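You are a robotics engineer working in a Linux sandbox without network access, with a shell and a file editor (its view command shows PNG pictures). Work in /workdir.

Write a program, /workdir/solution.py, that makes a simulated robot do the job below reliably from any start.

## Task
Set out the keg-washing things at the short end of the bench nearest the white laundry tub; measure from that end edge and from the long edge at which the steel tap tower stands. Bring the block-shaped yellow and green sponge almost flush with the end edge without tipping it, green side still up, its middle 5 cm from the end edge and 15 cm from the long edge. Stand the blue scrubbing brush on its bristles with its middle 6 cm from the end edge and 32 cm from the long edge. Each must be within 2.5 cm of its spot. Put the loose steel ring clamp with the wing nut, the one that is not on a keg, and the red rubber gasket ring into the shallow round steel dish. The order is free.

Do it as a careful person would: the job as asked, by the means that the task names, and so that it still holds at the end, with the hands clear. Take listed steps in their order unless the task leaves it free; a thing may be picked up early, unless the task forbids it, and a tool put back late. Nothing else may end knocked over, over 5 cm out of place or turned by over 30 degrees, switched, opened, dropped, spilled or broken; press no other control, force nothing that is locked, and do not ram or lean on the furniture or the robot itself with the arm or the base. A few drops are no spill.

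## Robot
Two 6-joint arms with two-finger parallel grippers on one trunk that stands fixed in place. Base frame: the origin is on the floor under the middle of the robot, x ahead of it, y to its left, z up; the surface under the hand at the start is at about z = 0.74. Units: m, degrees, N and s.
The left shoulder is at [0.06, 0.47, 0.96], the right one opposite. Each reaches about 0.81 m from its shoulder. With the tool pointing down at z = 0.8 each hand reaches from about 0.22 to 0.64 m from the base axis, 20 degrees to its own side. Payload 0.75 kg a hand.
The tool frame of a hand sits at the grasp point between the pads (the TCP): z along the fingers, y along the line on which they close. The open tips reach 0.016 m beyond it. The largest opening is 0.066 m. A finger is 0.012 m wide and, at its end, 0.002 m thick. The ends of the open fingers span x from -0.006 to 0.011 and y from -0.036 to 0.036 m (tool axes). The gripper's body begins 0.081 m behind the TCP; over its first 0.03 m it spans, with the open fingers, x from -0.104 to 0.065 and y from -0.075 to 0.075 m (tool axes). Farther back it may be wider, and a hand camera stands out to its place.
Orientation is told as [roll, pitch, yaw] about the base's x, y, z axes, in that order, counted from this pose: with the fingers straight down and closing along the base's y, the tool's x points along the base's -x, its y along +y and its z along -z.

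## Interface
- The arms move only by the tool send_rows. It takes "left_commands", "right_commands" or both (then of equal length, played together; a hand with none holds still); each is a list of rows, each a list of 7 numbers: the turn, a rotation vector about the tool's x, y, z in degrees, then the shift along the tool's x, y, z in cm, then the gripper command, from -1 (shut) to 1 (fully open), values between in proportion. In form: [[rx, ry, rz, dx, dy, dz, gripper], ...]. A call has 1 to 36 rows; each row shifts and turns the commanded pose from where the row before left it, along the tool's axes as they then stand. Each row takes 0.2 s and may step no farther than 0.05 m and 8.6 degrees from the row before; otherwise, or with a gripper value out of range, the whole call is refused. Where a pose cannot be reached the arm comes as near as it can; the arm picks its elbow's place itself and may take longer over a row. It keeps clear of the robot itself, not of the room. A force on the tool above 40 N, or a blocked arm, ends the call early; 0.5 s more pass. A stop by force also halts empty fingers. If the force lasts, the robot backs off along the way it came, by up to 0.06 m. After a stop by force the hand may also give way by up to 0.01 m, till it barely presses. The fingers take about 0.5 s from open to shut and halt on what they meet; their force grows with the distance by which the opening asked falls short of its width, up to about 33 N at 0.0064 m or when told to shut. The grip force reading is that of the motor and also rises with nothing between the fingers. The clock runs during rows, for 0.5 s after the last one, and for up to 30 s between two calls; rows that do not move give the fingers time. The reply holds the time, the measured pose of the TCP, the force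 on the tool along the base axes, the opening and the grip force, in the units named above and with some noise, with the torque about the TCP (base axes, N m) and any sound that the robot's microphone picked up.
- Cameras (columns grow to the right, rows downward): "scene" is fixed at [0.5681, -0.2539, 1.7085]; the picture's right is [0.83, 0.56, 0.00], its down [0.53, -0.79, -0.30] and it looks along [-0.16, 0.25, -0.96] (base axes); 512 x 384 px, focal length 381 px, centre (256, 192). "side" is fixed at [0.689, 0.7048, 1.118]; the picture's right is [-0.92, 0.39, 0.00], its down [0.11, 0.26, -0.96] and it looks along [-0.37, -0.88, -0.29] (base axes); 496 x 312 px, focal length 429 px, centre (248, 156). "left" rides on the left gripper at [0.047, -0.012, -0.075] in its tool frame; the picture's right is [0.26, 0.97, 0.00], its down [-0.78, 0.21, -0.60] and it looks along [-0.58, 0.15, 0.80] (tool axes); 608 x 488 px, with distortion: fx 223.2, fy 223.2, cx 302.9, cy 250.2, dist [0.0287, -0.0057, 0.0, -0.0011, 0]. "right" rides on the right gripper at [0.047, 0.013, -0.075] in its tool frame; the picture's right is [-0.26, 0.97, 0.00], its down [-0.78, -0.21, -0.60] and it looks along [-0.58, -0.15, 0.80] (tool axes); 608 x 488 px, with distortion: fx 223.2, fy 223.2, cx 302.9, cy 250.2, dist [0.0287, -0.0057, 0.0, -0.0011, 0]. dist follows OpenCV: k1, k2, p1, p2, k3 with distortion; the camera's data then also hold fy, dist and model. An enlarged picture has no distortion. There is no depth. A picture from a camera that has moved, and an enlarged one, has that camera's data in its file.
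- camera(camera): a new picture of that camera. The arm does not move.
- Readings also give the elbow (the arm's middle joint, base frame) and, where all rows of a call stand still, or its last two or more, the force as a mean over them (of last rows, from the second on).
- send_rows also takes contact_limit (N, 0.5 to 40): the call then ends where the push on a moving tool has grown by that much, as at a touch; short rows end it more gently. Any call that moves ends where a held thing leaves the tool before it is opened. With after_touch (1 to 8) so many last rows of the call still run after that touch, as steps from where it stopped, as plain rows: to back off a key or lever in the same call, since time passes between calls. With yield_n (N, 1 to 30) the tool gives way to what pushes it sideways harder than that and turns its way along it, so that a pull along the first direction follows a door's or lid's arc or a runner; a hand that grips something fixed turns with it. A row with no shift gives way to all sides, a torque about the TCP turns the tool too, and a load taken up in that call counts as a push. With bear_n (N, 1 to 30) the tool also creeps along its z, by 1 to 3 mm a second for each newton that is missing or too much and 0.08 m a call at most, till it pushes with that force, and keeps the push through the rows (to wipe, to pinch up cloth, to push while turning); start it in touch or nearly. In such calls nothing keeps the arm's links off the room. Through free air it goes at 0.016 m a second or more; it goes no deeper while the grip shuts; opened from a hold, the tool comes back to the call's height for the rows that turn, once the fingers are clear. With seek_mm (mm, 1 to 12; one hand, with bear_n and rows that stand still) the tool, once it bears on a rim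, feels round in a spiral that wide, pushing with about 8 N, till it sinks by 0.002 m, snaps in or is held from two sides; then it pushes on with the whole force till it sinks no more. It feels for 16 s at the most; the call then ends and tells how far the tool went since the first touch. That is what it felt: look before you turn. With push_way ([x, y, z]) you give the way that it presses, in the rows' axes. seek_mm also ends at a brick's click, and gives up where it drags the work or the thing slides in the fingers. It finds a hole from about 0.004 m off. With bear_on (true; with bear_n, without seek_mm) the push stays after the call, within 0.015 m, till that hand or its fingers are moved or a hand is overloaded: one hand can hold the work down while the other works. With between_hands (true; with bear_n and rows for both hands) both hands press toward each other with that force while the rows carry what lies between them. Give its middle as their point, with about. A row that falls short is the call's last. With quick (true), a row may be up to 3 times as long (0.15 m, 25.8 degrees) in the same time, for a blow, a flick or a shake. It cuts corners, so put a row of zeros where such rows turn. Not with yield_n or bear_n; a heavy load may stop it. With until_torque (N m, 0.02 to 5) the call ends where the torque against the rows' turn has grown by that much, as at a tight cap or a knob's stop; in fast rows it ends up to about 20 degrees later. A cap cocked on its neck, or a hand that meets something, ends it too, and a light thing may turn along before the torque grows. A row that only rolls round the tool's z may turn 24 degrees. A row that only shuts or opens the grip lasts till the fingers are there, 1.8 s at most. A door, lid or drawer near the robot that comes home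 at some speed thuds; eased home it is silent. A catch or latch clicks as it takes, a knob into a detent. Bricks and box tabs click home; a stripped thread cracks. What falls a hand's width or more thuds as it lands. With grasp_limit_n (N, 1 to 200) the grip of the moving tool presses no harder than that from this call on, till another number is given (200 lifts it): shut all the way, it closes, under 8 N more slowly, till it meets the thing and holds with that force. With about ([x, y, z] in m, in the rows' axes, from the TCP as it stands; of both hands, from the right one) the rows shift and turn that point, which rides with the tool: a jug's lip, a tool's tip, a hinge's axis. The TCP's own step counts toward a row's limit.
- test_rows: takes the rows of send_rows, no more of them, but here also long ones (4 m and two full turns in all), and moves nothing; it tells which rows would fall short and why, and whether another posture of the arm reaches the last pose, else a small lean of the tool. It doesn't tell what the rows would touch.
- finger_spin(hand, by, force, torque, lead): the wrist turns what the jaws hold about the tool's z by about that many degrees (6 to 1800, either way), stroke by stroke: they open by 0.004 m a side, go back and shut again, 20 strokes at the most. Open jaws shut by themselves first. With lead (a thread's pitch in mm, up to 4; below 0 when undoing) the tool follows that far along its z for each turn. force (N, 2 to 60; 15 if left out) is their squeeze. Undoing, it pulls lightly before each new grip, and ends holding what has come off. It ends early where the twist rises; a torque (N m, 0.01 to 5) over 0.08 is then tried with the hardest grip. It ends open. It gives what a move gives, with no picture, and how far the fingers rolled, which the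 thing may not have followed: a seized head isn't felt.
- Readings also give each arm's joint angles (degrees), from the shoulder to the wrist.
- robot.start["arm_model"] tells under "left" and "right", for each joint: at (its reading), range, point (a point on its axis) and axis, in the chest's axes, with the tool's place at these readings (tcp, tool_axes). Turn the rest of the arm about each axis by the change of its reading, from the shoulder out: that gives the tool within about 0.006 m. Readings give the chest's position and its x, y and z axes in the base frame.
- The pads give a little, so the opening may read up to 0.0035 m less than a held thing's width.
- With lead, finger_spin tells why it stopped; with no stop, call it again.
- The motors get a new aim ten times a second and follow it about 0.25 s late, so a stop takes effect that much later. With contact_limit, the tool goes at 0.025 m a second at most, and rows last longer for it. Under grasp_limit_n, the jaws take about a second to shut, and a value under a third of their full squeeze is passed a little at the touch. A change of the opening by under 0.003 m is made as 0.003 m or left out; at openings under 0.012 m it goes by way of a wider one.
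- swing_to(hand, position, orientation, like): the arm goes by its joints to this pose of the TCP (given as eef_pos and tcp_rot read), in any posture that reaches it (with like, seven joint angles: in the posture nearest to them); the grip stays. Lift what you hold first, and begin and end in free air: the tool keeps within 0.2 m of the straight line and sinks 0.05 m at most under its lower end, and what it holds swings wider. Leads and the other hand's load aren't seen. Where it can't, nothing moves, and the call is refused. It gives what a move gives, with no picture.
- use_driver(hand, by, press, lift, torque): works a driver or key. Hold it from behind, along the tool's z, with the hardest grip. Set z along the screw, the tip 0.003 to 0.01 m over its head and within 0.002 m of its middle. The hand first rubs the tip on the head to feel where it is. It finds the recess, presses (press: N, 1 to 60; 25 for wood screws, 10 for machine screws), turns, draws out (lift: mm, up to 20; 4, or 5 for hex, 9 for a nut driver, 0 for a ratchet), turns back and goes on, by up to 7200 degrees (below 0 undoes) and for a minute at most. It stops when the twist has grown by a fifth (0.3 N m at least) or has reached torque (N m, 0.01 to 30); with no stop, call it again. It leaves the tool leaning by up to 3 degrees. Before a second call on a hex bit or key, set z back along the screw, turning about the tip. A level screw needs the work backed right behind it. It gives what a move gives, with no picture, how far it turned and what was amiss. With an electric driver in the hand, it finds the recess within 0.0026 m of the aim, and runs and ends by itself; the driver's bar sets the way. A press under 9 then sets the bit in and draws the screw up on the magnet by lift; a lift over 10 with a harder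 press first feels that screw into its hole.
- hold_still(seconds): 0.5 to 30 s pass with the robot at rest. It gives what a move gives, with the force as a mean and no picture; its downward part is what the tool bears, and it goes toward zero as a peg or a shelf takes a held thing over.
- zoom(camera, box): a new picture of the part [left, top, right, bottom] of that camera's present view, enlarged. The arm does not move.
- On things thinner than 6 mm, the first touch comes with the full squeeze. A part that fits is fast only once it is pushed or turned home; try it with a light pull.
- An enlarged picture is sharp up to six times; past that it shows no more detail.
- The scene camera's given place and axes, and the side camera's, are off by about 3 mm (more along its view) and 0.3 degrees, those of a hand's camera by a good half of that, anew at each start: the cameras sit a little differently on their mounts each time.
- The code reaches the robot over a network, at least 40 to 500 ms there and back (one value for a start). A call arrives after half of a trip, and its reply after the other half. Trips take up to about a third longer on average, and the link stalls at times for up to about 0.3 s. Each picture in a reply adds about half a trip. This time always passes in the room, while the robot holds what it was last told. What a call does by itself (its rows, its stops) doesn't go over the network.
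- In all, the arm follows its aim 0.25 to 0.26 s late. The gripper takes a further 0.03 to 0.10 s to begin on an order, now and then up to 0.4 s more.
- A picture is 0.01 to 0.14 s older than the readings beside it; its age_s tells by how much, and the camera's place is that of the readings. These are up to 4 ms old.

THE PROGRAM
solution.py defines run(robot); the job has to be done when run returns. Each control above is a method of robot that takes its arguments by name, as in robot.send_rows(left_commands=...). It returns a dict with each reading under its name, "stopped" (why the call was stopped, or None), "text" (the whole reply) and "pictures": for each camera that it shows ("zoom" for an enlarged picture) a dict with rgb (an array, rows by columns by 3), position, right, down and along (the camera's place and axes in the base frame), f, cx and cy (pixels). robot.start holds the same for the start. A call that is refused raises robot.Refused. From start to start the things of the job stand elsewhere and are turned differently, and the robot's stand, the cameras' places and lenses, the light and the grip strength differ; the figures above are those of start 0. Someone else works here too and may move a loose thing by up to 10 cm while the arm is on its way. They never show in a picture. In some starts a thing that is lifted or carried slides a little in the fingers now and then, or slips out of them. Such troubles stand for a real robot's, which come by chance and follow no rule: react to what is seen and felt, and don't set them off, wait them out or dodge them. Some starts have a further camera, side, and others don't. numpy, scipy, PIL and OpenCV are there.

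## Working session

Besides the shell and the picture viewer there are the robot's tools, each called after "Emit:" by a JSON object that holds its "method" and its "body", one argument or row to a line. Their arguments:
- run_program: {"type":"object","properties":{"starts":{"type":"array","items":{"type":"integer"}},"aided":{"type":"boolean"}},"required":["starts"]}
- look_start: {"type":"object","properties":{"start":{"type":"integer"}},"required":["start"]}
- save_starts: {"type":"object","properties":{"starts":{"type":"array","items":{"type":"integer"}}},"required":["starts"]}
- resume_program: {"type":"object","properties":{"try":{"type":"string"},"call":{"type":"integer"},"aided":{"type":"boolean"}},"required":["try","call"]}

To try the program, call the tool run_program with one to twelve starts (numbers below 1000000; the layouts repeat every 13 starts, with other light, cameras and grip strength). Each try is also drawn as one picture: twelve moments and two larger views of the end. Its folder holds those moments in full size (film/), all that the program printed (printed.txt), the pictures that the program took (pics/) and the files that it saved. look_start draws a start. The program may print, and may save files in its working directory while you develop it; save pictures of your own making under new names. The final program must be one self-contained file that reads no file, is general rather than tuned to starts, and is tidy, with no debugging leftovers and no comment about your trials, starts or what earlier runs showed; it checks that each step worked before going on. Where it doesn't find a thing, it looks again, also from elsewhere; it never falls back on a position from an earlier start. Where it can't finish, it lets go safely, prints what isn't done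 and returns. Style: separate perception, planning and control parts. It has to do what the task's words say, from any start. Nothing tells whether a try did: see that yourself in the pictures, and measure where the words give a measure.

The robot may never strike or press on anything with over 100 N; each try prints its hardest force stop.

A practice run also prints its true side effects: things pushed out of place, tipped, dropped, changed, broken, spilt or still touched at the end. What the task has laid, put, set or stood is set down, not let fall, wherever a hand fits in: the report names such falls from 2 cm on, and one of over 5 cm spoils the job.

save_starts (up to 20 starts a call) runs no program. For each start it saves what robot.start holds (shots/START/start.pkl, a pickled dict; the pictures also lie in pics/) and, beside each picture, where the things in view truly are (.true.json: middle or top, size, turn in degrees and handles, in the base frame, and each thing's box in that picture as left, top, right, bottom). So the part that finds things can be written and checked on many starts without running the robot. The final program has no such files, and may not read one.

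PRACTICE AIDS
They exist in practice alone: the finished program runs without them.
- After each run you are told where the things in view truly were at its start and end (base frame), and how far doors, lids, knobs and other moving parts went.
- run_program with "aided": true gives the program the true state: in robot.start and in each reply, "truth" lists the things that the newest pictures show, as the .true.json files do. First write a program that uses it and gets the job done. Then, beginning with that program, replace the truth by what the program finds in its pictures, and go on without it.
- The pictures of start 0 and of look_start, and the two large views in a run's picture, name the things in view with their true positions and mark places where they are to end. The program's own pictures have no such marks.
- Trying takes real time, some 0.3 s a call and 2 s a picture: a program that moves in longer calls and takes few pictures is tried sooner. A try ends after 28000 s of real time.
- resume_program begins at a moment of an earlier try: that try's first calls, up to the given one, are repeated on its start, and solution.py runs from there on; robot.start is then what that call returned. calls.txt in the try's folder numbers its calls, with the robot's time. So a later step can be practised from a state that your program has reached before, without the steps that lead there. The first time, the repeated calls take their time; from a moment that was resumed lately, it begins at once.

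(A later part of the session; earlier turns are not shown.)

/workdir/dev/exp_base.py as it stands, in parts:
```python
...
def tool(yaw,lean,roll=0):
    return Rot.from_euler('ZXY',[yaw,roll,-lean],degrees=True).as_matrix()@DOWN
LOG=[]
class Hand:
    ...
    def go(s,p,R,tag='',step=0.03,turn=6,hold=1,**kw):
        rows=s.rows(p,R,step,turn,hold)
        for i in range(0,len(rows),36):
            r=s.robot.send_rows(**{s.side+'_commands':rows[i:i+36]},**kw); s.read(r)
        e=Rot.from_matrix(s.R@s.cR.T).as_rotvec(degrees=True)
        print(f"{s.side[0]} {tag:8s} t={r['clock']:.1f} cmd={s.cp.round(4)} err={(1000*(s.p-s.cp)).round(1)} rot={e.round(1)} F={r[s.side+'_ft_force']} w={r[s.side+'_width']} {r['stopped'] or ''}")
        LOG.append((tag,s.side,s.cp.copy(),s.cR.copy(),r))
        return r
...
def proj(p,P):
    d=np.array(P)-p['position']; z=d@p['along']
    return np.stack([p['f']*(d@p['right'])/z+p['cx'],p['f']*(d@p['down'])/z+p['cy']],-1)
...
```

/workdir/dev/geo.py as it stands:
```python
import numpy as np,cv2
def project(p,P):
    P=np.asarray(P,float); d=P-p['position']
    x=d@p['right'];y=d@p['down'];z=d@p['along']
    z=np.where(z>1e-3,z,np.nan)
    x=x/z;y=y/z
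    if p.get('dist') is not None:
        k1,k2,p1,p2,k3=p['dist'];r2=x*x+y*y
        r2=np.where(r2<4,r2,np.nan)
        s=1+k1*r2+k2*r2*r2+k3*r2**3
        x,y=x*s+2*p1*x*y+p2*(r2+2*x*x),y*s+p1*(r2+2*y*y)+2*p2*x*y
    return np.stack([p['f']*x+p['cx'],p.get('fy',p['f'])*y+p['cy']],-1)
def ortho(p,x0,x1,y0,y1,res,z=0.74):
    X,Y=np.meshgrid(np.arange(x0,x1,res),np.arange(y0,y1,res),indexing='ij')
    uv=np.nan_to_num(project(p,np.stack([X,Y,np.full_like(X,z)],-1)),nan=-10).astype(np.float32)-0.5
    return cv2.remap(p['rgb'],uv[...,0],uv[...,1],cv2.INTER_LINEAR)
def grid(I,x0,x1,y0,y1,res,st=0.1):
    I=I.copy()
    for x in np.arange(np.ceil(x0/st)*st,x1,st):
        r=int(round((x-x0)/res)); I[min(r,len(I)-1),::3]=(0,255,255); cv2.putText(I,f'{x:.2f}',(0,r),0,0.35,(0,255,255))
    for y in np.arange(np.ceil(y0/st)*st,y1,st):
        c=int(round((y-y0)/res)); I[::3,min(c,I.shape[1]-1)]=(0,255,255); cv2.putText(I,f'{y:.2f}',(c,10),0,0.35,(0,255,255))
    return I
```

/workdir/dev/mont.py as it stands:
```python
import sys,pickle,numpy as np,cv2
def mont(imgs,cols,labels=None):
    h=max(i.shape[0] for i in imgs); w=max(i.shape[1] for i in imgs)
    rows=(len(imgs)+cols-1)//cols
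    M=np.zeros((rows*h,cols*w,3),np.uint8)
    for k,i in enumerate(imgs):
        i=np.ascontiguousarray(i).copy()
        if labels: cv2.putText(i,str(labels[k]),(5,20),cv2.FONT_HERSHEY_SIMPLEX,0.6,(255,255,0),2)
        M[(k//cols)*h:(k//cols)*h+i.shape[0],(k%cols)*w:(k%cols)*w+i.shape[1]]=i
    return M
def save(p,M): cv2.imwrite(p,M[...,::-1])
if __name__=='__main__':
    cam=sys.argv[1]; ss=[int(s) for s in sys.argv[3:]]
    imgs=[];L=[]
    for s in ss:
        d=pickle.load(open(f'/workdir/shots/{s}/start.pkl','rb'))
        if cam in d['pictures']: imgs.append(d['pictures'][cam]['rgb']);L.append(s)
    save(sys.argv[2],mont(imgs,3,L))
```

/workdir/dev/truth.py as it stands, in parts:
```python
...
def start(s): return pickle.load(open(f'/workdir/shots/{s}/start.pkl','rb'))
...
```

```bash
cd /workdir; head -44 runs/004_start12/printed.txt | cut -c1-200; python3 -c "
import pickle,sys; sys.path.insert(0,'dev')
from mont import *
L=pickle.load(open('runs/004_start12/log.pkl','rb'))
I=[];N=[]
for t,s,cp,cR,r in L:
    if t.startswith('pic'): I.append(r['pictures'][s]['rgb']);N.append(t)
    if t.startswith(('pic','zoom','scene')): print(t,r.get('clock'),list(r)[:4],[x['centre'] for x in r['truth'] if x['name']=='scrubbing brush'])
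save('/tmp/a.png',cv2.resize(mont(I,3,N),None,fx=.8,fy=.8,interpolation=cv2.INTER_AREA))"
```

```text
l park     t=2.9 cmd=[0.25 0.45 1.05] err=[3.  0.1 0.1] rot=[-0.5  0.1  0. ] F=[10.9, -2.3, 4.7] w=0.066 
r park     t=5.2 cmd=[ 0.17 -0.17  1.05] err=[ 1.7  2.3 -3.3] rot=[-0.1 -0.3 -0. ] F=[7.1, 13.5, 4.1] w=0.066 
['stopped', 'text', 'taken', 'truth', 'pictures']
l above    t=10.4 cmd=[0.345 0.092 0.95 ] err=[-1.   4.2  2.3] rot=[ 0.  -0.  -0.1] F=[-10.6, 17.0, -5.4] w=0.066 
l above    t=12.2 cmd=[0.345 0.092 0.86 ] err=[ 2.4 -1.3  7.7] rot=[-0.5 -0.4 -0.1] F=[2.0, -3.7, 6.1] w=0.066 
l hover    t=13.9 cmd=[0.345 0.092 0.82 ] err=[ 2.2 -1.2  7.3] rot=[-0.4 -0.4 -0.1] F=[1.7, -2.7, 6.7] w=0.066 
l nudge    t=15.3 cmd=[0.345 0.093 0.82 ] err=[ 2.  -1.8  6.3] rot=[-0.3 -0.3 -0.1] F=[2.1, -4.0, 5.1] w=0.066 
l nudge    t=16.4 cmd=[0.345 0.094 0.82 ] err=[ 0.9 -1.4  4.5] rot=[-0.2 -0.1 -0.1] F=[5.1, -5.8, 4.4] w=0.066 
l nudge    t=17.6 cmd=[0.345 0.095 0.82 ] err=[ 1.2 -2.   4.2] rot=[-0.1 -0.1 -0. ] F=[1.7, -2.8, 4.1] w=0.066 
l nudge    t=18.7 cmd=[0.345 0.097 0.82 ] err=[ 1.1 -1.   1.5] rot=[0.1 0.  0.1] F=[5.1, -6.7, 3.0] w=0.066 
l nudge    t=19.9 cmd=[0.345 0.095 0.82 ] err=[1.1 1.1 1.3] rot=[0.1 0.1 0.1] F=[-1.7, 2.6, 1.6] w=0.066 
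l nudge    t=21.0 cmd=[0.345 0.094 0.82 ] err=[0.9 1.8 1.3] rot=[ 0.1  0.  -0. ] F=[-6.5, 9.0, 2.4] w=0.066 
l nudge    t=22.1 cmd=[0.345 0.093 0.82 ] err=[1.  2.4 1.9] rot=[0. 0. 0.] F=[-10.2, 14.2, 1.5] w=0.066 
l nudge    t=23.2 cmd=[0.345 0.092 0.82 ] err=[1.1 3.1 2. ] rot=[0. 0. 0.] F=[-10.2, 13.0, 1.5] w=0.066 
l nudge    t=24.4 cmd=[0.345 0.09  0.82 ] err=[0.5 1.9 2.3] rot=[ 0.  -0.  -0.1] F=[-10.4, 14.8, 0.6] w=0.066 
l nudge    t=25.5 cmd=[0.345 0.088 0.82 ] err=[1.2 2.2 2.4] rot=[-0.  -0.1 -0.1] F=[-10.6, 14.2, 1.4] w=0.066 
l up       t=27.8 cmd=[0.345 0.092 0.92 ] err=[ -2.6   3.1 -16.5] rot=[ 1.8  1.3 -0. ] F=[-1.9, 1.3, -9.7] w=0.066 
l above    t=30.5 cmd=[0.602 0.058 0.92 ] err=[-3.5  0.4  0.8] rot=[0.2 0.5 0.1] F=[-23.2, 17.7, -1.6] w=0.066 
l hover    t=32.2 cmd=[0.602 0.058 0.87 ] err=[ 0.4 -1.5  8.6] rot=[-0.3 -0.3 -0.1] F=[5.2, -4.7, 5.4] w=0.066 
l above    t=33.9 cmd=[0.602 0.058 0.92 ] err=[ -2.8   1.8 -23.1] rot=[1.3 1.7 0.1] F=[-8.1, 5.7, -7.8] w=0.066 
l park     t=38.6 cmd=[0.25 0.45 1.05] err=[ 0.6 -0.3 -1.1] rot=[-1.  -0.5  0.1] F=[10.3, -1.3, 4.8] w=0.066 
r via      t=40.5 cmd=[ 0.3  -0.12  1.  ] err=[-3.  -3.   2.1] rot=[ 0.1 -0.3  0. ] F=[-11.2, -12.5, -4.5] w=0.066 
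r above    t=43.1 cmd=[ 0.445 -0.046  0.9  ] err=[-3.6 -1.5  2.9] rot=[ 0.   0.1 -0.2] F=[-13.2, -14.2, 0.3] w=0.066 
r hover    t=45.2 cmd=[ 0.445 -0.046  0.79 ] err=[2.1 4.6 9.1] rot=[ 0.6 -0.6 -0.1] F=[2.8, 3.8, 4.4] w=0.066 
r down     t=46.7 cmd=[ 0.445 -0.046  0.77 ] err=[2.4 4.6 9. ] rot=[ 0.6 -0.6  0. ] F=[1.6, 3.5, 5.6] w=0.066 
r narrow   t=48.6 cmd=[ 0.445 -0.046  0.77 ] err=[2.5 3.8 8.1] rot=[ 0.5 -0.5  0.1] F=[-0.4, -1.0, 5.3] w=0.0169 
r down     t=49.8 cmd=[ 0.445 -0.046  0.765] err=[2.3 3.4 8.5] rot=[ 0.4 -0.5  0.1] F=[1.2, 0.4, 4.8] w=0.0169 
r down     t=50.9 cmd=[ 0.445 -0.046  0.761] err=[2.  3.1 7.2] rot=[ 0.3 -0.4  0.1] F=[0.5, 0.5, 4.8] w=0.0169 
r down     t=52.1 cmd=[ 0.445 -0.046  0.757] err=[1.8 2.9 8.1] rot=[ 0.3 -0.4  0.1] F=[-1.0, -0.3, 5.3] w=0.0169 
r down     t=53.2 cmd=[ 0.445 -0.046  0.753] err=[1.6 2.4 7.8] rot=[ 0.3 -0.3  0.1] F=[-1.4, -1.1, 5.9] w=0.0169 
r down     t=54.3 cmd=[ 0.445 -0.046  0.749] err=[ 1.8  3.  10.2] rot=[ 0.4 -0.5  0.1] F=[-4.9, -6.1, 9.3] w=0.0169 
r down     t=55.5 cmd=[ 0.445 -0.046  0.745] err=[ 2.5  3.7 14.2] rot=[ 0.6 -0.6  0.1] F=[-7.2, -6.9, 10.3] w=0.0169 
r down     t=56.6 cmd=[ 0.445 -0.046  0.741] err=[ 3.1  4.7 17.8] rot=[ 0.8 -0.9  0. ] F=[-10.0, -13.2, 16.0] w=0.0168 
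r down     t=57.7 cmd=[ 0.445 -0.046  0.737] err=[ 3.2  4.9 21.7] rot=[ 0.9 -0.9  0.1] F=[-15.5, -16.8, 22.4] w=0.0166 
r up       t=59.4 cmd=[ 0.445 -0.046  0.78 ] err=[ -1.5  -2.1 -14.7] rot=[-1.1  0.9 -0.1] F=[11.2, 13.5, -9.4] w=0.0169 
r contact  t=61.1 cmd=[ 0.445 -0.046  0.735] err=[ 1.1  1.7 32.1] rot=[ 0.1 -0.   0. ] F=[2.1, 4.7, -2.1] w=0.0169 stopped in row 1 (right hand): the force on the tool changed by as much as was asked;
clock: 61.1
left_eef_pos: [0.249, 0.4504, 1.048]
left_tcp_rot: [-0.9, -0.4, 0.2]
left_ft_force: [0.1, -0.6, 2.9]
left_wrist_torque: [0.07, 0.34, 0.02]
left_width: 0.066
left_grip_force: 0.0
left_joint angles: [5.0, -32.6, 0.0, 122.0, 0.9, 90.2, 5.2]
scene None ['stopped', 'text', 'taken', 'truth'] [[0.602, 0.058, 0.782]]
zoom tile None ['stopped', 'text', '2.69 times; it has an f, cx and cy of its own', 'truth'] [[0.602, 0.058, 0.782]]
zoom tile None ['stopped', 'text', '2.72 times; it has an f, cx and cy of its own', 'truth'] [[0.602, 0.058, 0.782]]
zoom tile None ['stopped', 'text', '2.67 times; it has an f, cx and cy of its own', 'truth'] [[0.602, 0.058, 0.782]]
zoom tile None ['stopped', 'text', '2.71 times; it has an f, cx and cy of its own', 'truth'] [[0.602, 0.058, 0.782]]
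pic sponge None ['stopped', 'text', 'taken', 'truth'] [[0.602, 0.058, 0.782]]
pic sponge None ['stopped', 'text', 'taken', 'truth'] [[0.602, 0.058, 0.782]]
pic sponge None ['stopped', 'text', 'taken', 'truth'] [[0.602, 0.058, 0.782]]
pic sponge None ['stopped', 'text', 'taken', 'truth'] [[0.602, 0.058, 0.782]]
pic brush None ['stopped', 'text', 'taken', 'truth'] [[0.602, 0.058, 0.782]]
pic brush None ['stopped', 'text', 'taken', 'truth'] [[0.513, 0.068, 0.782]]
pic gasket None ['stopped', 'text', 'taken', 'truth'] [[0.513, 0.068, 0.782]]
pic gasket None ['stopped', 'text', 'taken', 'truth'] [[0.513, 0.068, 0.782]]
pic touch None ['stopped', 'text', 'taken', 'truth'] [[0.513, 0.068, 0.782]]
pic dish None ['stopped', 'text', 'taken', 'truth'] [[0.513, 0.068, 0.782]]
```

View /tmp/a.png

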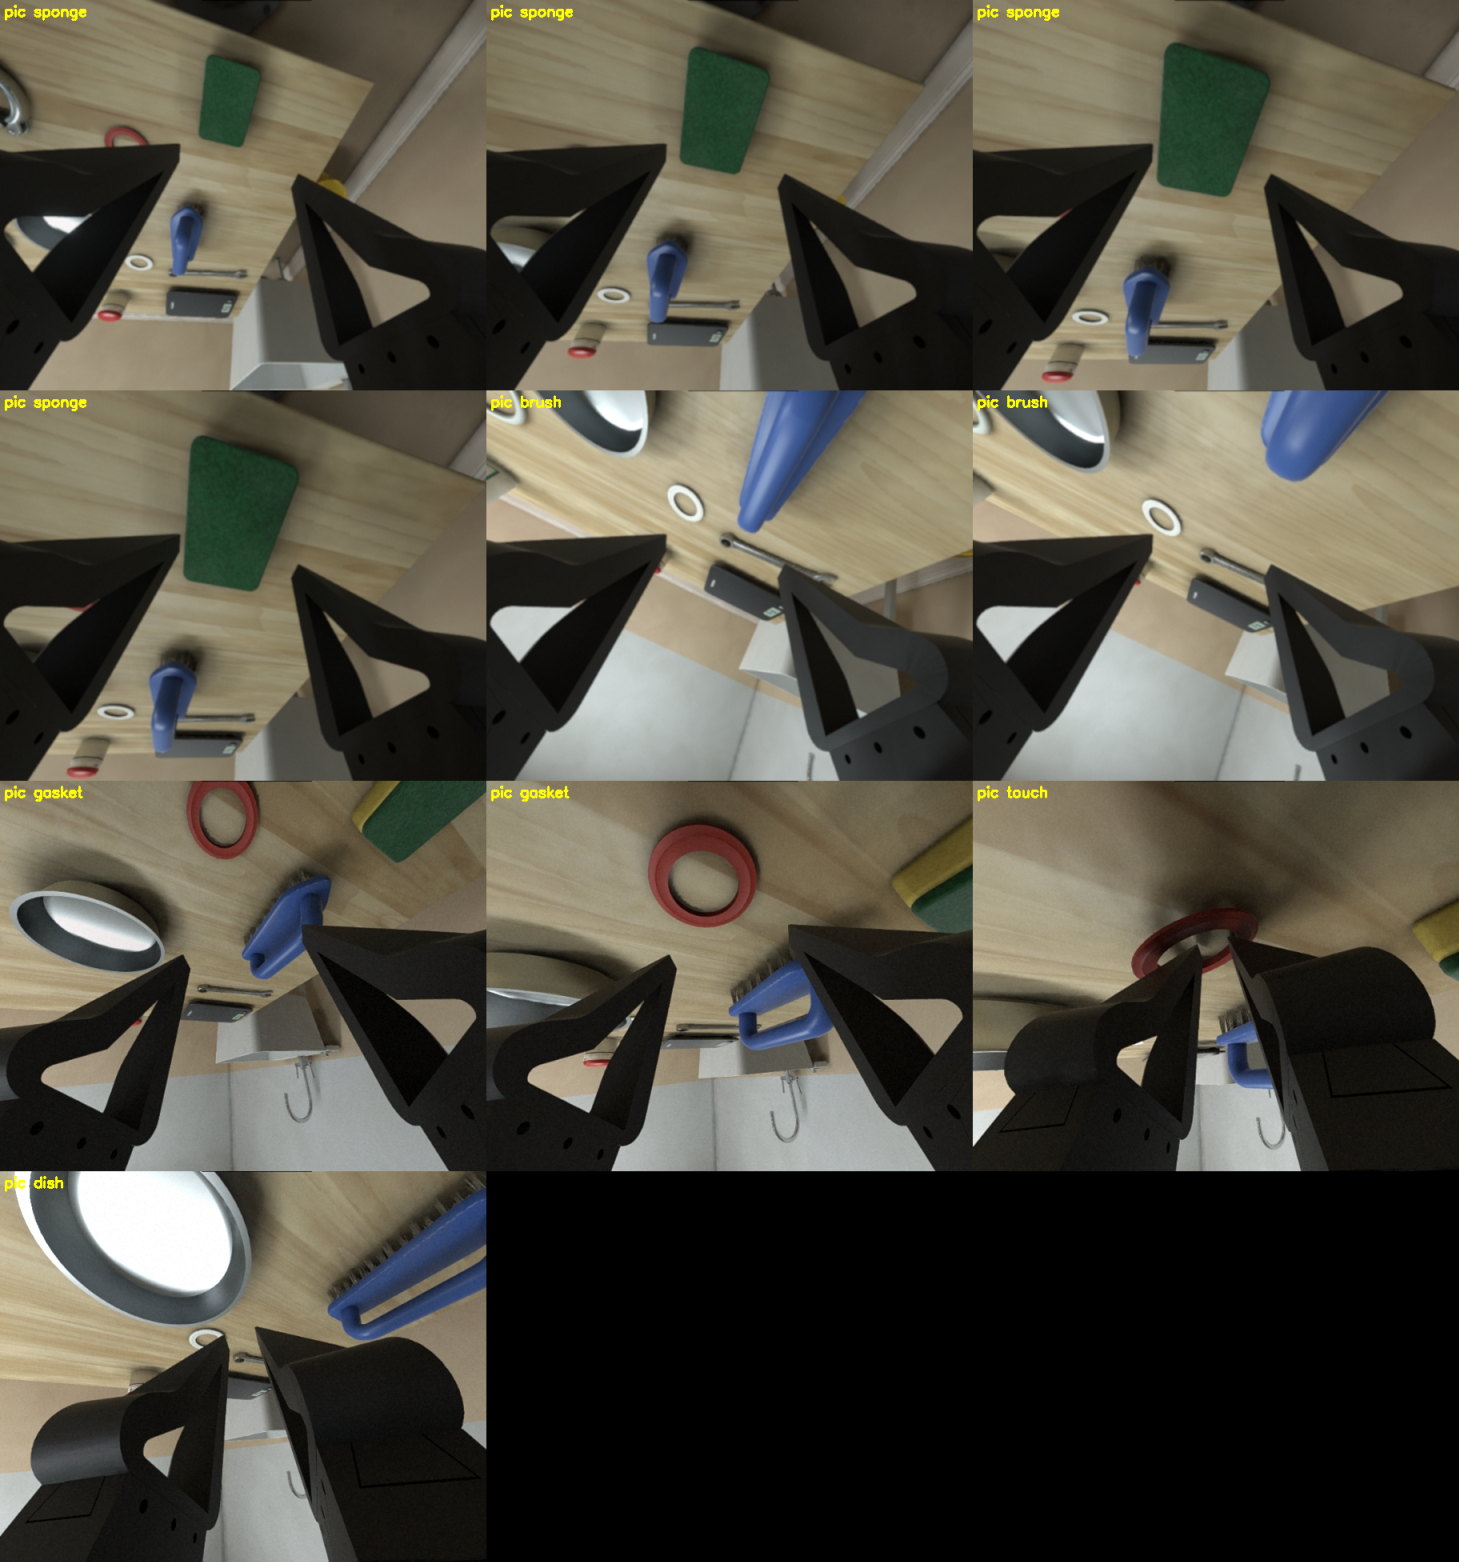

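```bash
cd /workdir; cat > dev/reg0.py <<'E'
import pickle,sys; sys.path.insert(0,'/workdir/dev')
from mont import *; from geo import *
L=pickle.load(open('runs/004_start12/log.pkl','rb'))
b=(0.22,0.85,-0.42,0.35,0.001)
acc=0;W=0
for t,s,cp,cR,r in L:
    if t.startswith('zoom'):
        p=r['pictures']['zoom']; o=ortho(p,*b).astype(np.float32); q=dict(p);q['rgb']=np.full_like(p['rgb'],255); w=cv2.distanceTransform((ortho(q,*b)[...,0]==255).astype(np.uint8),cv2.DIST_L2,3)[...,None]**2
        acc=acc+o*w;W=W+w
M=(acc/np.maximum(W,1e-6)).astype(np.uint8)
I=[M]
P=[r['pictures'][s] for t,s,cp,cR,r in L if t.startswith('pic')]
for k in (0,2,6): I.append(ortho(P[k],*b))
save('/tmp/a.png',mont(I,2))
E
python3 dev/reg0.py
```

```text
(no output)
```

View /tmp/a.png

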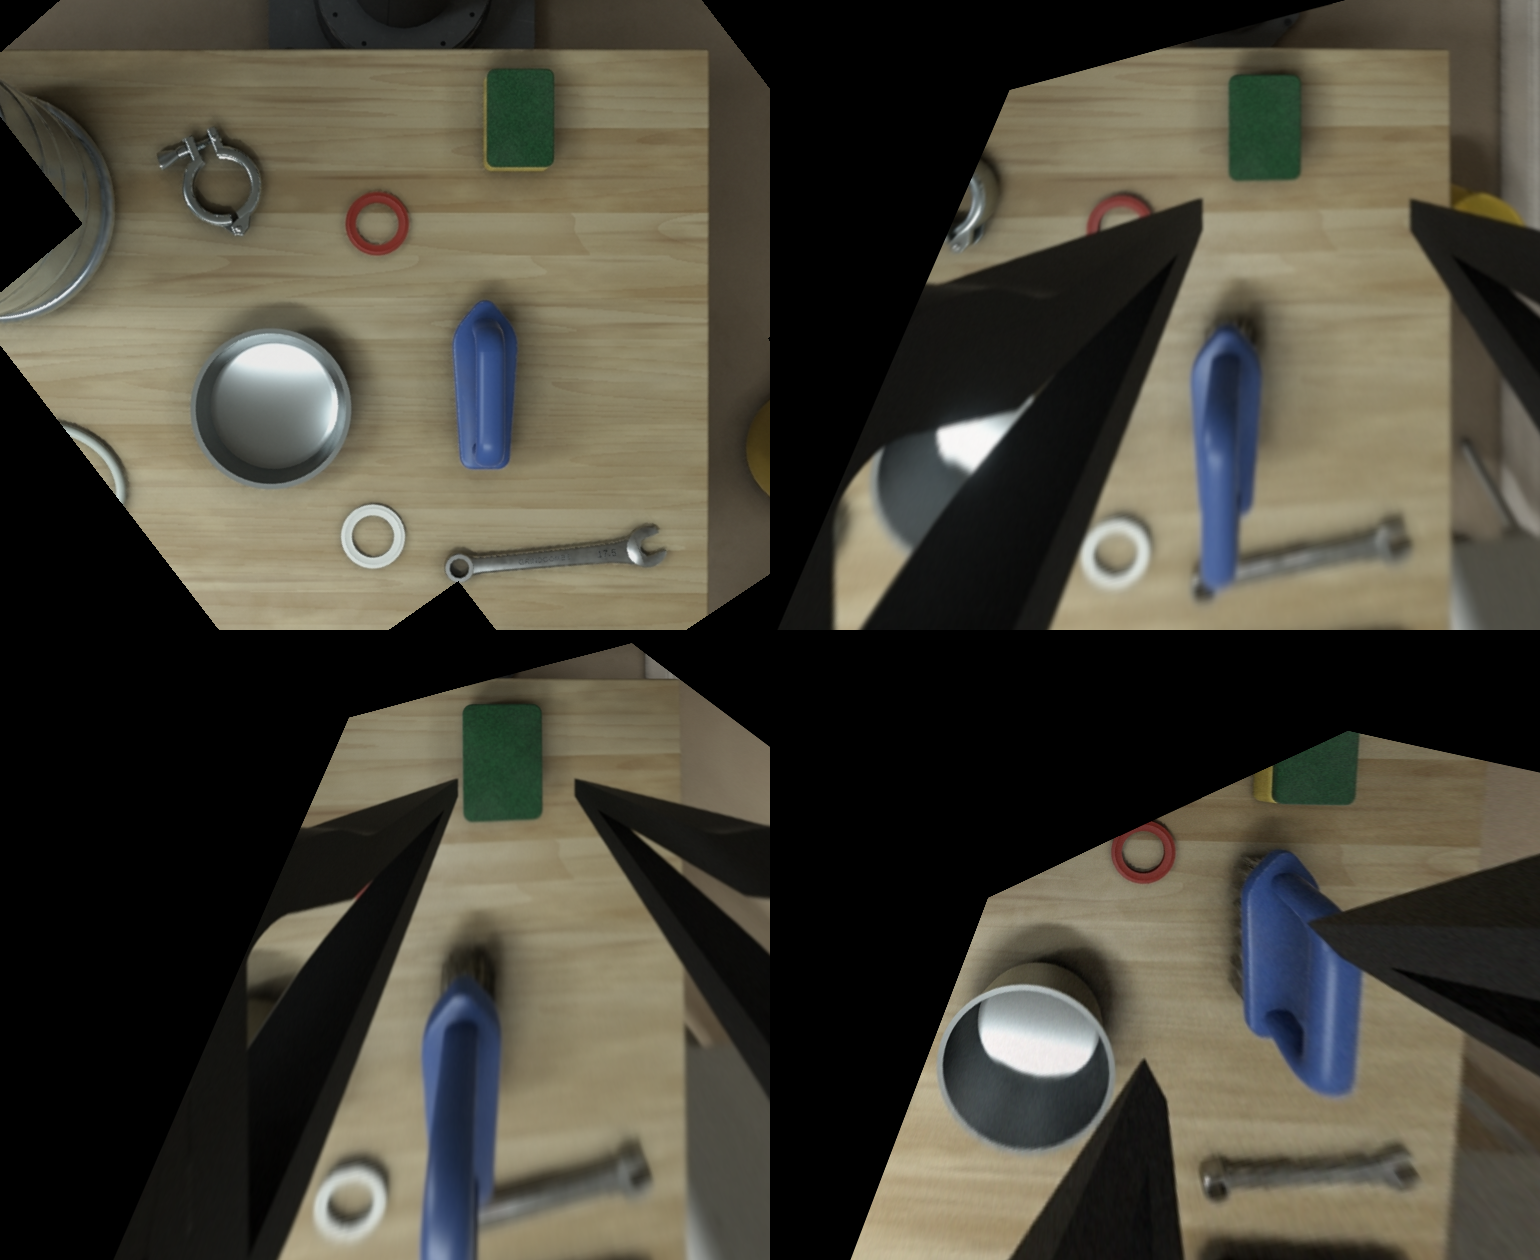

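```bash
cd /workdir; cat > dev/reg1.py <<'E'
import pickle,sys,time; sys.path.insert(0,'/workdir/dev')
from mont import *; from geo import *
from scipy.spatial.transform import Rotation as Rot
L=pickle.load(open('runs/004_start12/log.pkl','rb'))
b=(0.22,0.85,-0.42,0.35,0.001)
acc=0;W=0
for t,s,cp,cR,r in L:
    if t.startswith('zoom'):
        p=r['pictures']['zoom']; o=ortho(p,*b).astype(np.float32); q=dict(p);q['rgb']=np.full_like(p['rgb'],255); w=cv2.distanceTransform((ortho(q,*b)[...,0]==255).astype(np.uint8),cv2.DIST_L2,3)[...,None]**2
        acc=acc+o*w;W=W+w
M=(acc/np.maximum(W,1e-6)).astype(np.uint8)
def feats(rgb):
    l=np.log(cv2.GaussianBlur(rgb.astype(np.float32),(0,0),0.7)+4)
    return np.stack([l[...,1],l[...,0]-l[...,2],l[...,0]-l[...,1]],-1)
def bp(F,m,s1,s2):
    g=lambda a,s:cv2.GaussianBlur(a,(0,0),s)
    Fm=F*m[...,None]
    return g(Fm,s1)/(g(m,s1)[...,None]+1e-4)-g(Fm,s2)/(g(m,s2)[...,None]+1e-4)
P=[r['pictures'][s] for t,s,cp,cR,r in L if t.startswith('pic')]
I=[]
for im in (M,ortho(P[2],*b),ortho(P[6],*b)):
    F=feats(im); m=((F[...,1]>0.22)&(F[...,1]<0.9)&(F[...,2]<0.3)&(F[...,2]>0)&(F[...,0]>4)).astype(np.float32)
    m=cv2.erode(m,np.ones((5,5)))
    print(np.median(F[m>0],0))
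    B=bp(F,m,1.5,8)*m[...,None]
    for c,k in((0,2000),(1,4000),(2,8000)):
        I.append(cv2.resize(np.repeat(np.clip(128+k*B[...,c],0,255).astype(np.uint8)[...,None],3,2),None,fx=.66,fy=.66,interpolation=cv2.INTER_AREA))
save('/tmp/a.png',mont(I,3))
E
python3 dev/reg1.py
```

```text
[4.8231688  0.304533   0.06946898]
[4.9219055  0.29240227 0.0679884 ]
[4.8554726  0.31661797 0.08470631]
```

View /tmp/a.png

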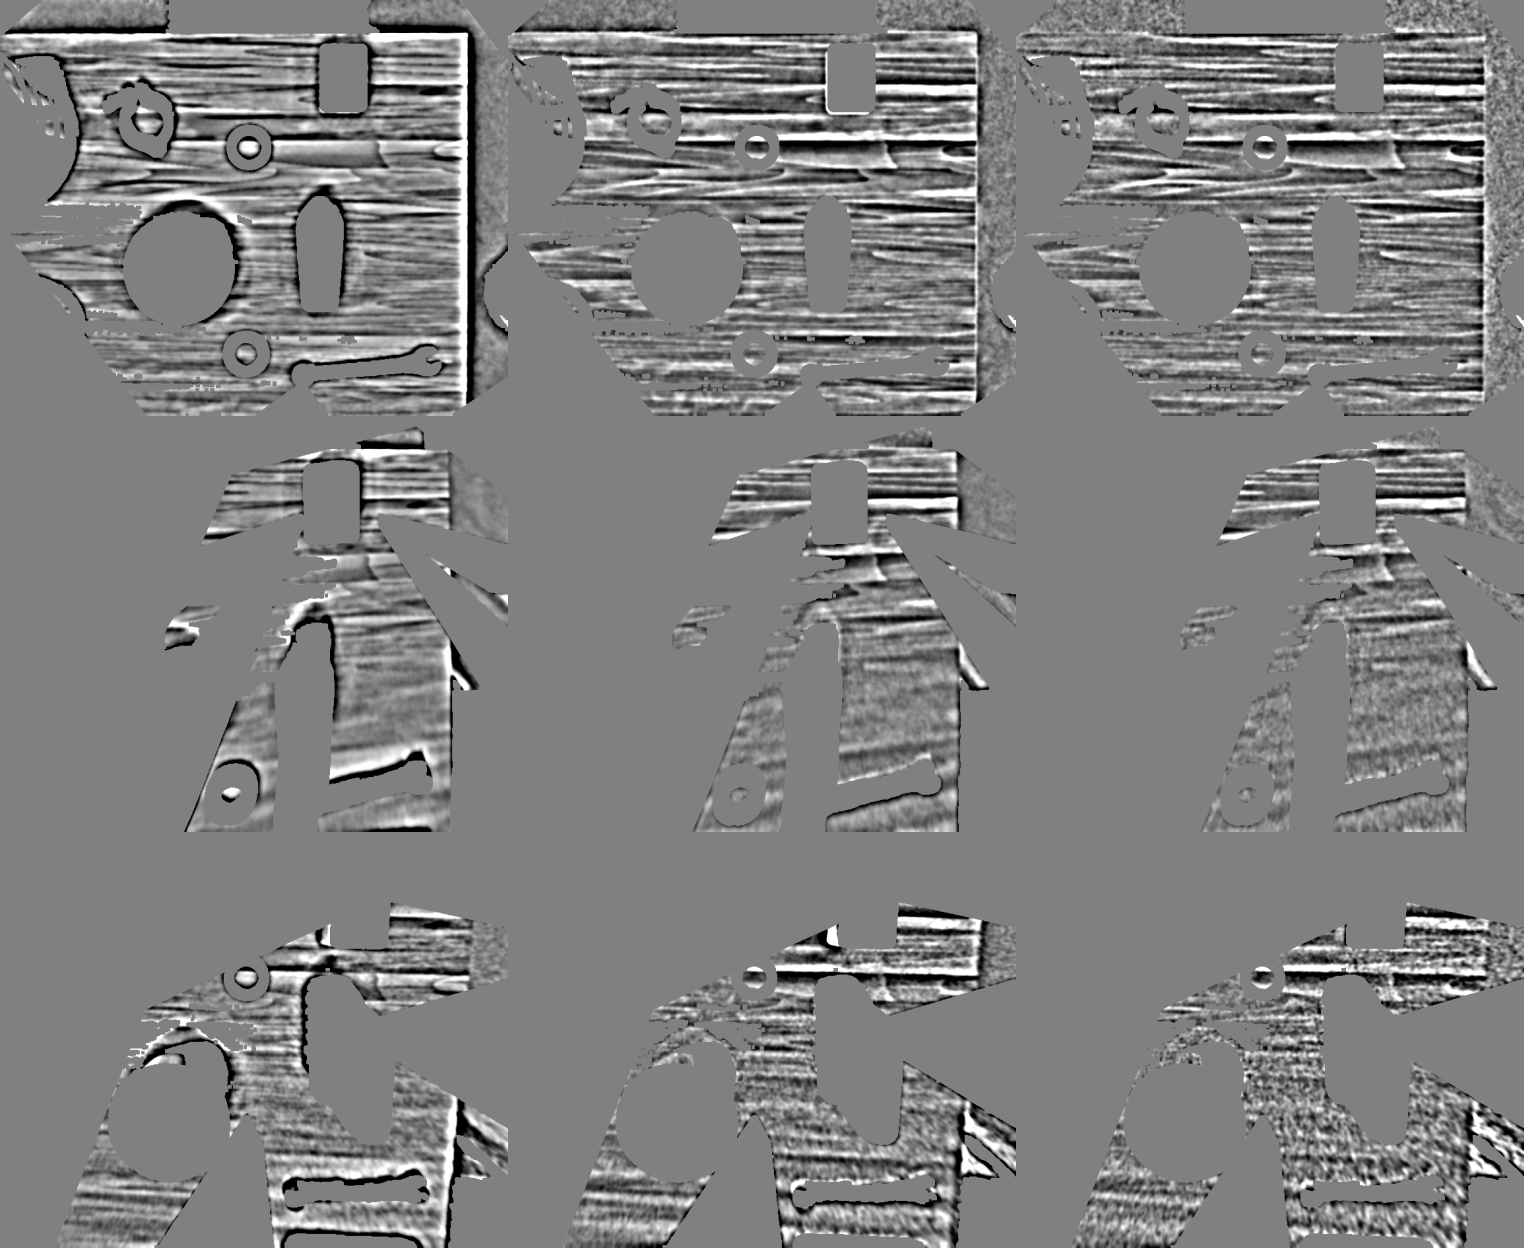

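```bash
cd /workdir; cat dev/exp_base.py - > solution.py <<'E'
def zoom_cam(robot,cam,P,half,tag=''):
    p=robot.start['pictures'][cam]; u,v=proj(p,P); h=half*p['f']/np.linalg.norm(np.array(P)-p['position'])
    H,W=p['rgb'].shape[:2]
    w=h*W/H; u=np.clip(u,w,W-w); v=np.clip(v,h,H-h)
    r=robot.zoom(camera=cam,box=[float(u-w),float(v-h),float(u+w),float(v+h)]); LOG.append(('zoom '+tag,cam,None,None,r)); return r
def run(robot):
    T={t['name']:t for t in robot.start['truth']}
    LOG.append(('start',None,None,None,robot.start))
    L=Hand(robot,'left');R=Hand(robot,'right')
    try:
        zoom_cam(robot,'side',L.p+[0.02,0,0.08],0.13,'hand')
        zoom_cam(robot,'side',R.p+[0.02,0,0.08],0.13,'hand')
        L.go([0.25,0.45,1.05],tool(0,0),'park')
        R.go([0.17,-0.17,1.05],tool(0,0),'park')
        for n,h in (('scrubbing brush',0.07),('steel parts dish',0.06),('spare clamp',0.05),('sponge',0.05)):
            zoom_cam(robot,'side',T[n]['centre'],h,n)
        for n,h in (('scrubbing brush',0.1),('steel parts dish',0.09),('spare clamp',0.085),('sponge',0.07)):
            zoom_cam(robot,'scene',T[n]['centre'],h,n)
    finally:
        pickle.dump(LOG,open('log.pkl','wb'))
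E
```

```text
(no output)
```

Emit:
{"method": "run_program", "body": {
  "starts": [9,11],
  "aided": true
}}

```text
start 9: the program ran to its end; ended at 6 s after 12 calls; force stops 0; side effects: none; picture: runs/005_start9/film.png
truly, at the start (base frame, m): sponge middle [0.435, 0.009, 0.756]; bench top [0.6, -0.515, 0.74], turned 90.0 degrees; scrubbing brush middle [0.58, 0.034, 0.782], turned -180.0 degrees; spare clamp middle [0.483, -0.187, 0.749], turned 58.0 degrees; steel parts dish middle [0.645, -0.237, 0.76], turned 170.0 degrees; red spare gasket middle [0.363, -0.161, 0.742], turned 131.0 degrees; spare clamp jaw middle [0.45, -0.169, 0.749], turned to -0.1 degrees (shut 0.0, open 115.0); small keg clamp jaw middle [0.483, -0.449, 1.057], turned to -0.2 degrees (shut 0.0, open 115.0); small keg gas post middle [0.466, -0.462, 1.081], turned to 0.0 degrees (shut 0.0, open 180.0); spare clamp wing nut middle [0.462, -0.122, 0.75], turned to 45.9 degrees (shut 0.0, open 2520.0); spare clamp swing bolt middle [0.488, -0.139, 0.75], turned to 0.1 degrees (shut 0.0, open 95.0); small keg cap middle [0.48, -0.471, 0.983], turned 90.0 degrees; small keg clamp wing nut middle [0.531, -0.441, 1.057], turned to 4.8 degrees (shut 0.0, open 2520.0); small keg clamp middle [0.48, -0.487, 1.057], turned -8.0 degrees; small keg middle [0.48, -0.47, 0.898], turned 90.0 degrees; small keg beer post middle [0.505, -0.498, 1.194], turned to 0.0 degrees (shut 0.0, open 180.0)
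truly, at the end (base frame, m): sponge middle [0.435, 0.009, 0.756]; bench top [0.6, -0.515, 0.74], turned 90.0 degrees; scrubbing brush middle [0.58, 0.034, 0.782], turned -180.0 degrees; spare clamp middle [0.483, -0.187, 0.749], turned 58.0 degrees; steel parts dish middle [0.645, -0.237, 0.76], turned 170.0 degrees; red spare gasket middle [0.363, -0.161, 0.742], turned 131.0 degrees; spare clamp jaw middle [0.45, -0.169, 0.749], turned to -0.1 degrees (shut 0.0, open 115.0); spare clamp wing nut middle [0.462, -0.122, 0.75], turned to 45.9 degrees (shut 0.0, open 2520.0); small keg gas post middle [0.466, -0.462, 1.081], turned to 0.0 degrees (shut 0.0, open 180.0); small keg clamp jaw middle [0.483, -0.449, 1.057], turned to -0.2 degrees (shut 0.0, open 115.0); spare clamp swing bolt middle [0.488, -0.139, 0.75], turned to 0.1 degrees (shut 0.0, open 95.0); small keg cap middle [0.48, -0.471, 0.983], turned 90.0 degrees; small keg clamp middle [0.48, -0.487, 1.057], turned -8.0 degrees
truly, parts that move: spare clamp jaw turns from 0 (shut) to 115 (open) degrees: -0.1 at the start, -0.1 to -0.1 on the way, -0.1 at the end; small keg clamp jaw turns from 0 (shut) to 115 (open) degrees: -0.2 at the start, -0.2 to -0.2 on the way, -0.2 at the end; small keg gas post turns from 0 (shut) to 180 (open) degrees: 0 at the start, 0 to 0 on the way, 0 at the end; spare clamp wing nut turns from 0 (shut) to 2520 (open) degrees: 45.9 at the start, 45.9 to 45.9 on the way, 45.9 at the end; spare clamp swing bolt turns from 0 (shut) to 95 (open) degrees: 0.1 at the start, 0.1 to 0.1 on the way, 0.1 at the end; small keg clamp wing nut turns from 0 (shut) to 2520 (open) degrees: 4.8 at the start, 4.8 to 4.8 on the way, 4.8 at the end; small keg beer post turns from 0 (shut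) to 180 (open) degrees: 0 at the start, 0 to 0 on the way, 0 at the end; spare clamp washer slides from 0 (shut) to 10 (open) mm: 0.2 at the start, 0.2 to 0.2 on the way, 0.2 at the end
l park     t=3.3 cmd=[0.25 0.45 1.05] err=[ 3.2  0.2 -1.6] rot=[-0.7  0.  -0. ] F=[11.5, -2.8, 4.3] w=0.0659 
r park     t=5.5 cmd=[ 0.17 -0.17  1.05] err=[ 2.5  2.  -5.1] rot=[-0.7 -0.2  0.1] F=[6.1, 13.0, 2.9] w=0.0659

start 11: the program ran to its end; ended at 8 s after 12 calls; force stops 0; side effects: none; picture: runs/005_start11/film.png
truly, at the start (base frame, m): sponge middle [0.344, 0.13, 0.756]; bench top [0.55, -0.465, 0.74], turned 90.0 degrees; scrubbing brush middle [0.572, 0.055, 0.782], turned -180.0 degrees; spare clamp middle [0.427, -0.124, 0.749], turned -111.0 degrees; steel parts dish middle [0.583, -0.123, 0.76], turned -67.0 degrees; red spare gasket middle [0.313, -0.117, 0.742], turned -149.0 degrees; spare clamp swing bolt middle [0.431, -0.172, 0.75], turned to 0.1 degrees (shut 0.0, open 95.0); small keg clamp jaw middle [0.433, -0.399, 1.057], turned to -0.2 degrees (shut 0.0, open 115.0); spare clamp jaw middle [0.463, -0.135, 0.749], turned to -0.1 degrees (shut 0.0, open 115.0); spare clamp wing nut middle [0.46, -0.183, 0.75], turned to 45.8 degrees (shut 0.0, open 2520.0); small keg clamp wing nut middle [0.481, -0.391, 1.057], turned to 4.8 degrees (shut 0.0, open 2520.0); small keg gas post middle [0.417, -0.412, 1.081], turned to 0.0 degrees (shut 0.0, open 180.0); small keg cap middle [0.43, -0.421, 0.983], turned 90.0 degrees; small keg clamp middle [0.43, -0.436, 1.057], turned -8.0 degrees; small keg middle [0.43, -0.42, 0.898], turned 90.0 degrees
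truly, at the end (base frame, m): sponge middle [0.344, 0.13, 0.756]; bench top [0.55, -0.465, 0.74], turned 90.0 degrees; scrubbing brush middle [0.572, 0.055, 0.782], turned -180.0 degrees; spare clamp middle [0.427, -0.124, 0.749], turned -111.0 degrees; steel parts dish middle [0.583, -0.123, 0.76], turned -67.0 degrees; red spare gasket middle [0.313, -0.117, 0.742], turned -149.0 degrees; small keg gas post middle [0.417, -0.412, 1.081], turned to 0.0 degrees (shut 0.0, open 180.0); small keg clamp jaw middle [0.433, -0.399, 1.057], turned to -0.2 degrees (shut 0.0, open 115.0); small keg cap middle [0.43, -0.421, 0.983], turned 90.0 degrees; small keg clamp middle [0.43, -0.436, 1.057], turned -8.0 degrees; small keg clamp wing nut middle [0.481, -0.391, 1.057], turned to 4.8 degrees (shut 0.0, open 2520.0); spare clamp swing bolt middle [0.431, -0.172, 0.75], turned to 0.1 degrees (shut 0.0, open 95.0); small keg middle [0.43, -0.42, 0.898], turned 90.0 degrees; spare clamp wing nut middle [0.46, -0.183, 0.75], turned to 45.8 degrees (shut 0.0, open 2520.0); spare clamp jaw middle [0.463, -0.135, 0.749], turned to -0.1 degrees (shut 0.0, open 115.0)
truly, parts that move: spare clamp swing bolt turns from 0 (shut) to 95 (open) degrees: 0.1 at the start, 0.1 to 0.1 on the way, 0.1 at the end; small keg clamp jaw turns from 0 (shut) to 115 (open) degrees: -0.2 at the start, -0.2 to -0.2 on the way, -0.2 at the end; spare clamp jaw turns from 0 (shut) to 115 (open) degrees: -0.1 at the start, -0.1 to -0.1 on the way, -0.1 at the end; spare clamp wing nut turns from 0 (shut) to 2520 (open) degrees: 45.8 at the start, 45.8 to 45.8 on the way, 45.8 at the end; small keg clamp wing nut turns from 0 (shut) to 2520 (open) degrees: 4.8 at the start, 4.8 to 4.8 on the way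, 4.8 at the end; small keg gas post turns from 0 (shut) to 180 (open) degrees: 0 at the start, 0 to 0 on the way, 0 at the end; spare clamp washer slides from 0 (shut) to 10 (open) mm: 0.2 at the start, 0.2 to 0.2 on the way, 0.2 at the end
l park     t=3.4 cmd=[0.25 0.45 1.05] err=[ 1.8 -1.5 -2. ] rot=[-0.3  0.7  0. ] F=[10.4, -2.6, 5.9] w=0.0659 
r park     t=5.7 cmd=[ 0.17 -0.17  1.05] err=[ 2.8  1.3 -2.4] rot=[-0.8 -0.1 -0. ] F=[5.9, 13.8, 5.1] w=0.0659
```

```bash
cd /workdir; cat >> dev/geo.py <<'E'
def plane_view(p,O,U,V,hu,hv,res=0.0004,st=0.01,gain=1):
    a,b=np.meshgrid(np.arange(-hu,hu,res),np.arange(hv,-hv,-res))
    P=np.array(O)+a[...,None]*np.array(U)+b[...,None]*np.array(V)
    uv=np.nan_to_num(project(p,P),nan=-10).astype(np.float32)-0.5
    I=np.clip(cv2.remap(p['rgb'],uv[...,0],uv[...,1],cv2.INTER_LINEAR)*float(gain),0,255).astype(np.uint8)
    for k in range(-30,31):
        c=int(round((k*st+hu)/res)); r=int(round((hv-k*st)/res)); col=(255,0,255) if k==0 else (0,255,255)
        if 0<=c<I.shape[1]:
            I[::5,c]=col
            if k%2==0: cv2.putText(I,str(k),(c-4,10),0,0.35,(255,0,0))
        if 0<=r<I.shape[0]:
            I[r,::5]=col
            if k%2==0: cv2.putText(I,str(k),(0,r+3),0,0.35,(255,0,0))
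    return I
E
python3 -c "
import pickle,sys; sys.path.insert(0,'dev')
from mont import *; from geo import *
def Z(s): 
    L=pickle.load(open(f'runs/005_start{s}/log.pkl','rb')); return L[0][4],[r['pictures']['zoom'] for t,c,_,_,r in L if t.startswith('zoom')]
s9,A=Z(9); s11,B=Z(11)
X,Y,Zz=np.eye(3)
I=[plane_view(A[2],[.58,.034,.78],X,Zz,.1,.07),plane_view(B[2],[.64,.055,.78],Y,Zz,.1,.07),plane_view(A[6],[.58,.034,.775],X,Y,.1,.07),
plane_view(A[3],[.645,-.237,.78],X,Zz,.1,.07),plane_view(B[7],[.583,-.123,.745],X,Y,.1,.07),plane_view(A[9],[.435,.009,.772],X,Y,.1,.07),
plane_view(A[8],[.4665,-.178,.757],[np.cos(1.012),np.sin(1.012),0],[-np.sin(1.012),np.cos(1.012),0],.1,.07),plane_view(A[1],np.array(s9['right_eef_pos'])+[0,0,0.05],X,Zz,.1,.07,gain=2),plane_view(B[0],np.array(s11['left_eef_pos'])+[0,0,0.05],Y,Zz,.1,.07,gain=2)]
save('/tmp/a.png',mont(I,3))"
```

```text
(no output)
```

View /tmp/a.png

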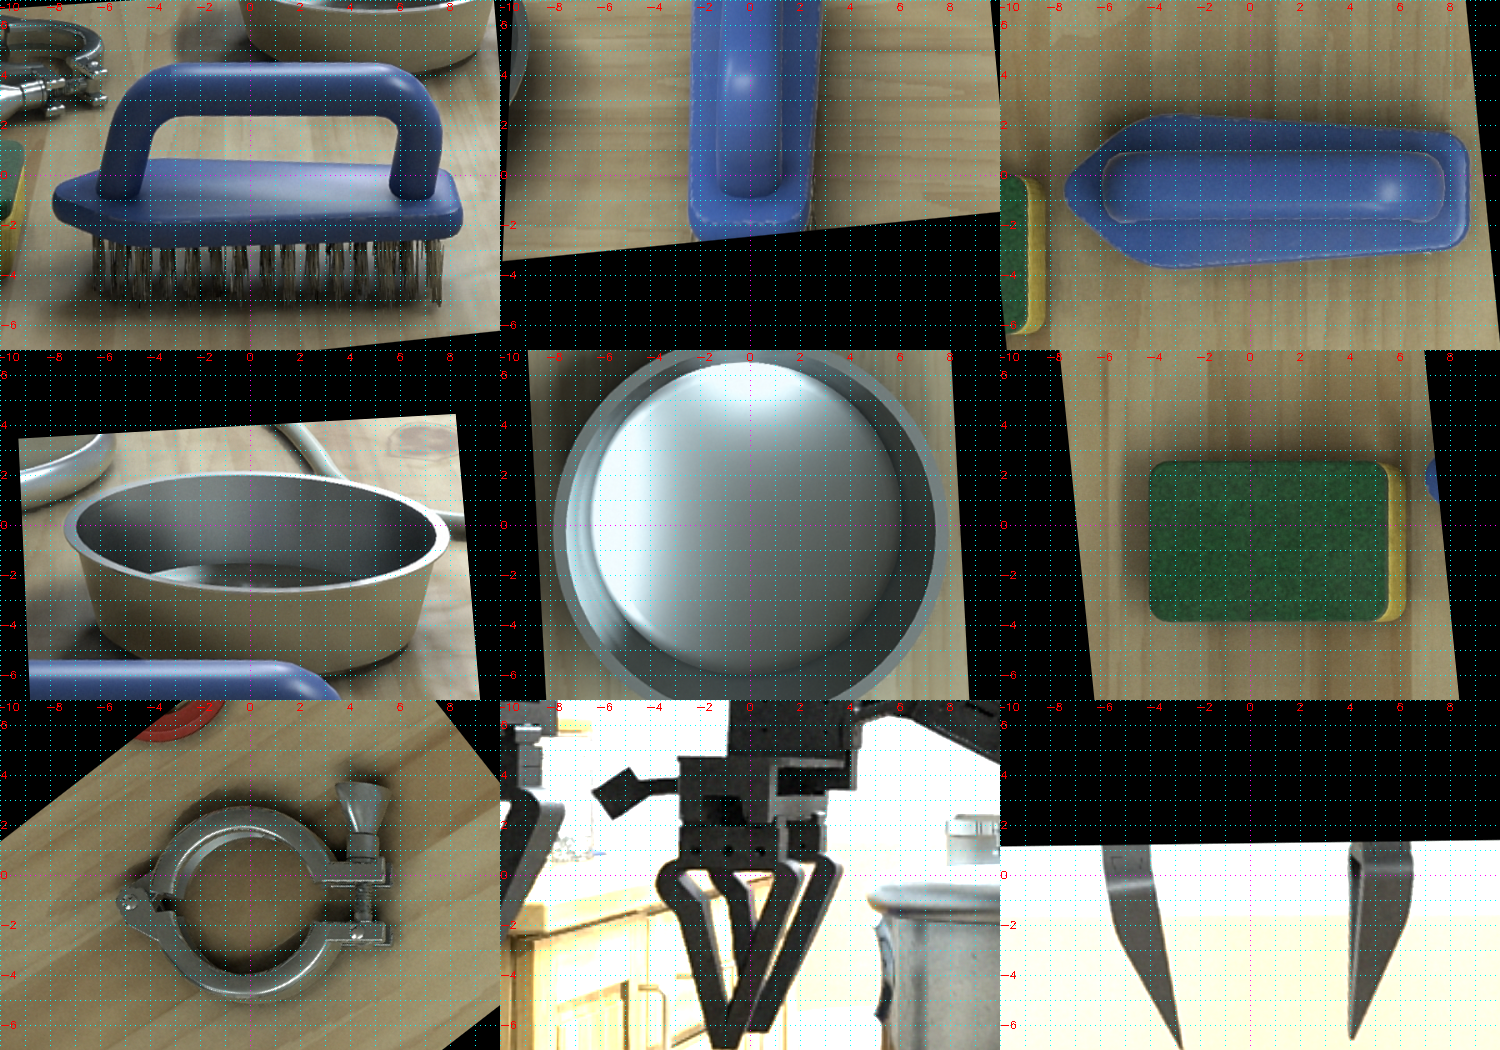

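```bash
cd /workdir; python3 -c "
import pickle,sys; sys.path.insert(0,'dev')
from mont import *; from geo import *; from truth import *
X,Y,Zz=np.eye(3)
I=[]
for s,h in ((8,'left'),(3,'right')):
    d=start(s); I.append(plane_view(d['pictures']['scene'],np.array(d[h+'_eef_pos'])+[0,0,0.12],X,Y,.25,.2,res=0.0008,st=0.02,gain=2.2))
for s,h in ((8,'left'),(10,'right')):
    d=start(s); I.append(plane_view(d['pictures']['side'],np.array(d[h+'_eef_pos'])+[0,0,0.1],X,Zz,.25,.2,res=0.0008,st=0.02,gain=2))
save('/tmp/a.png',mont(I,2))"
```

```text
(no output)
```

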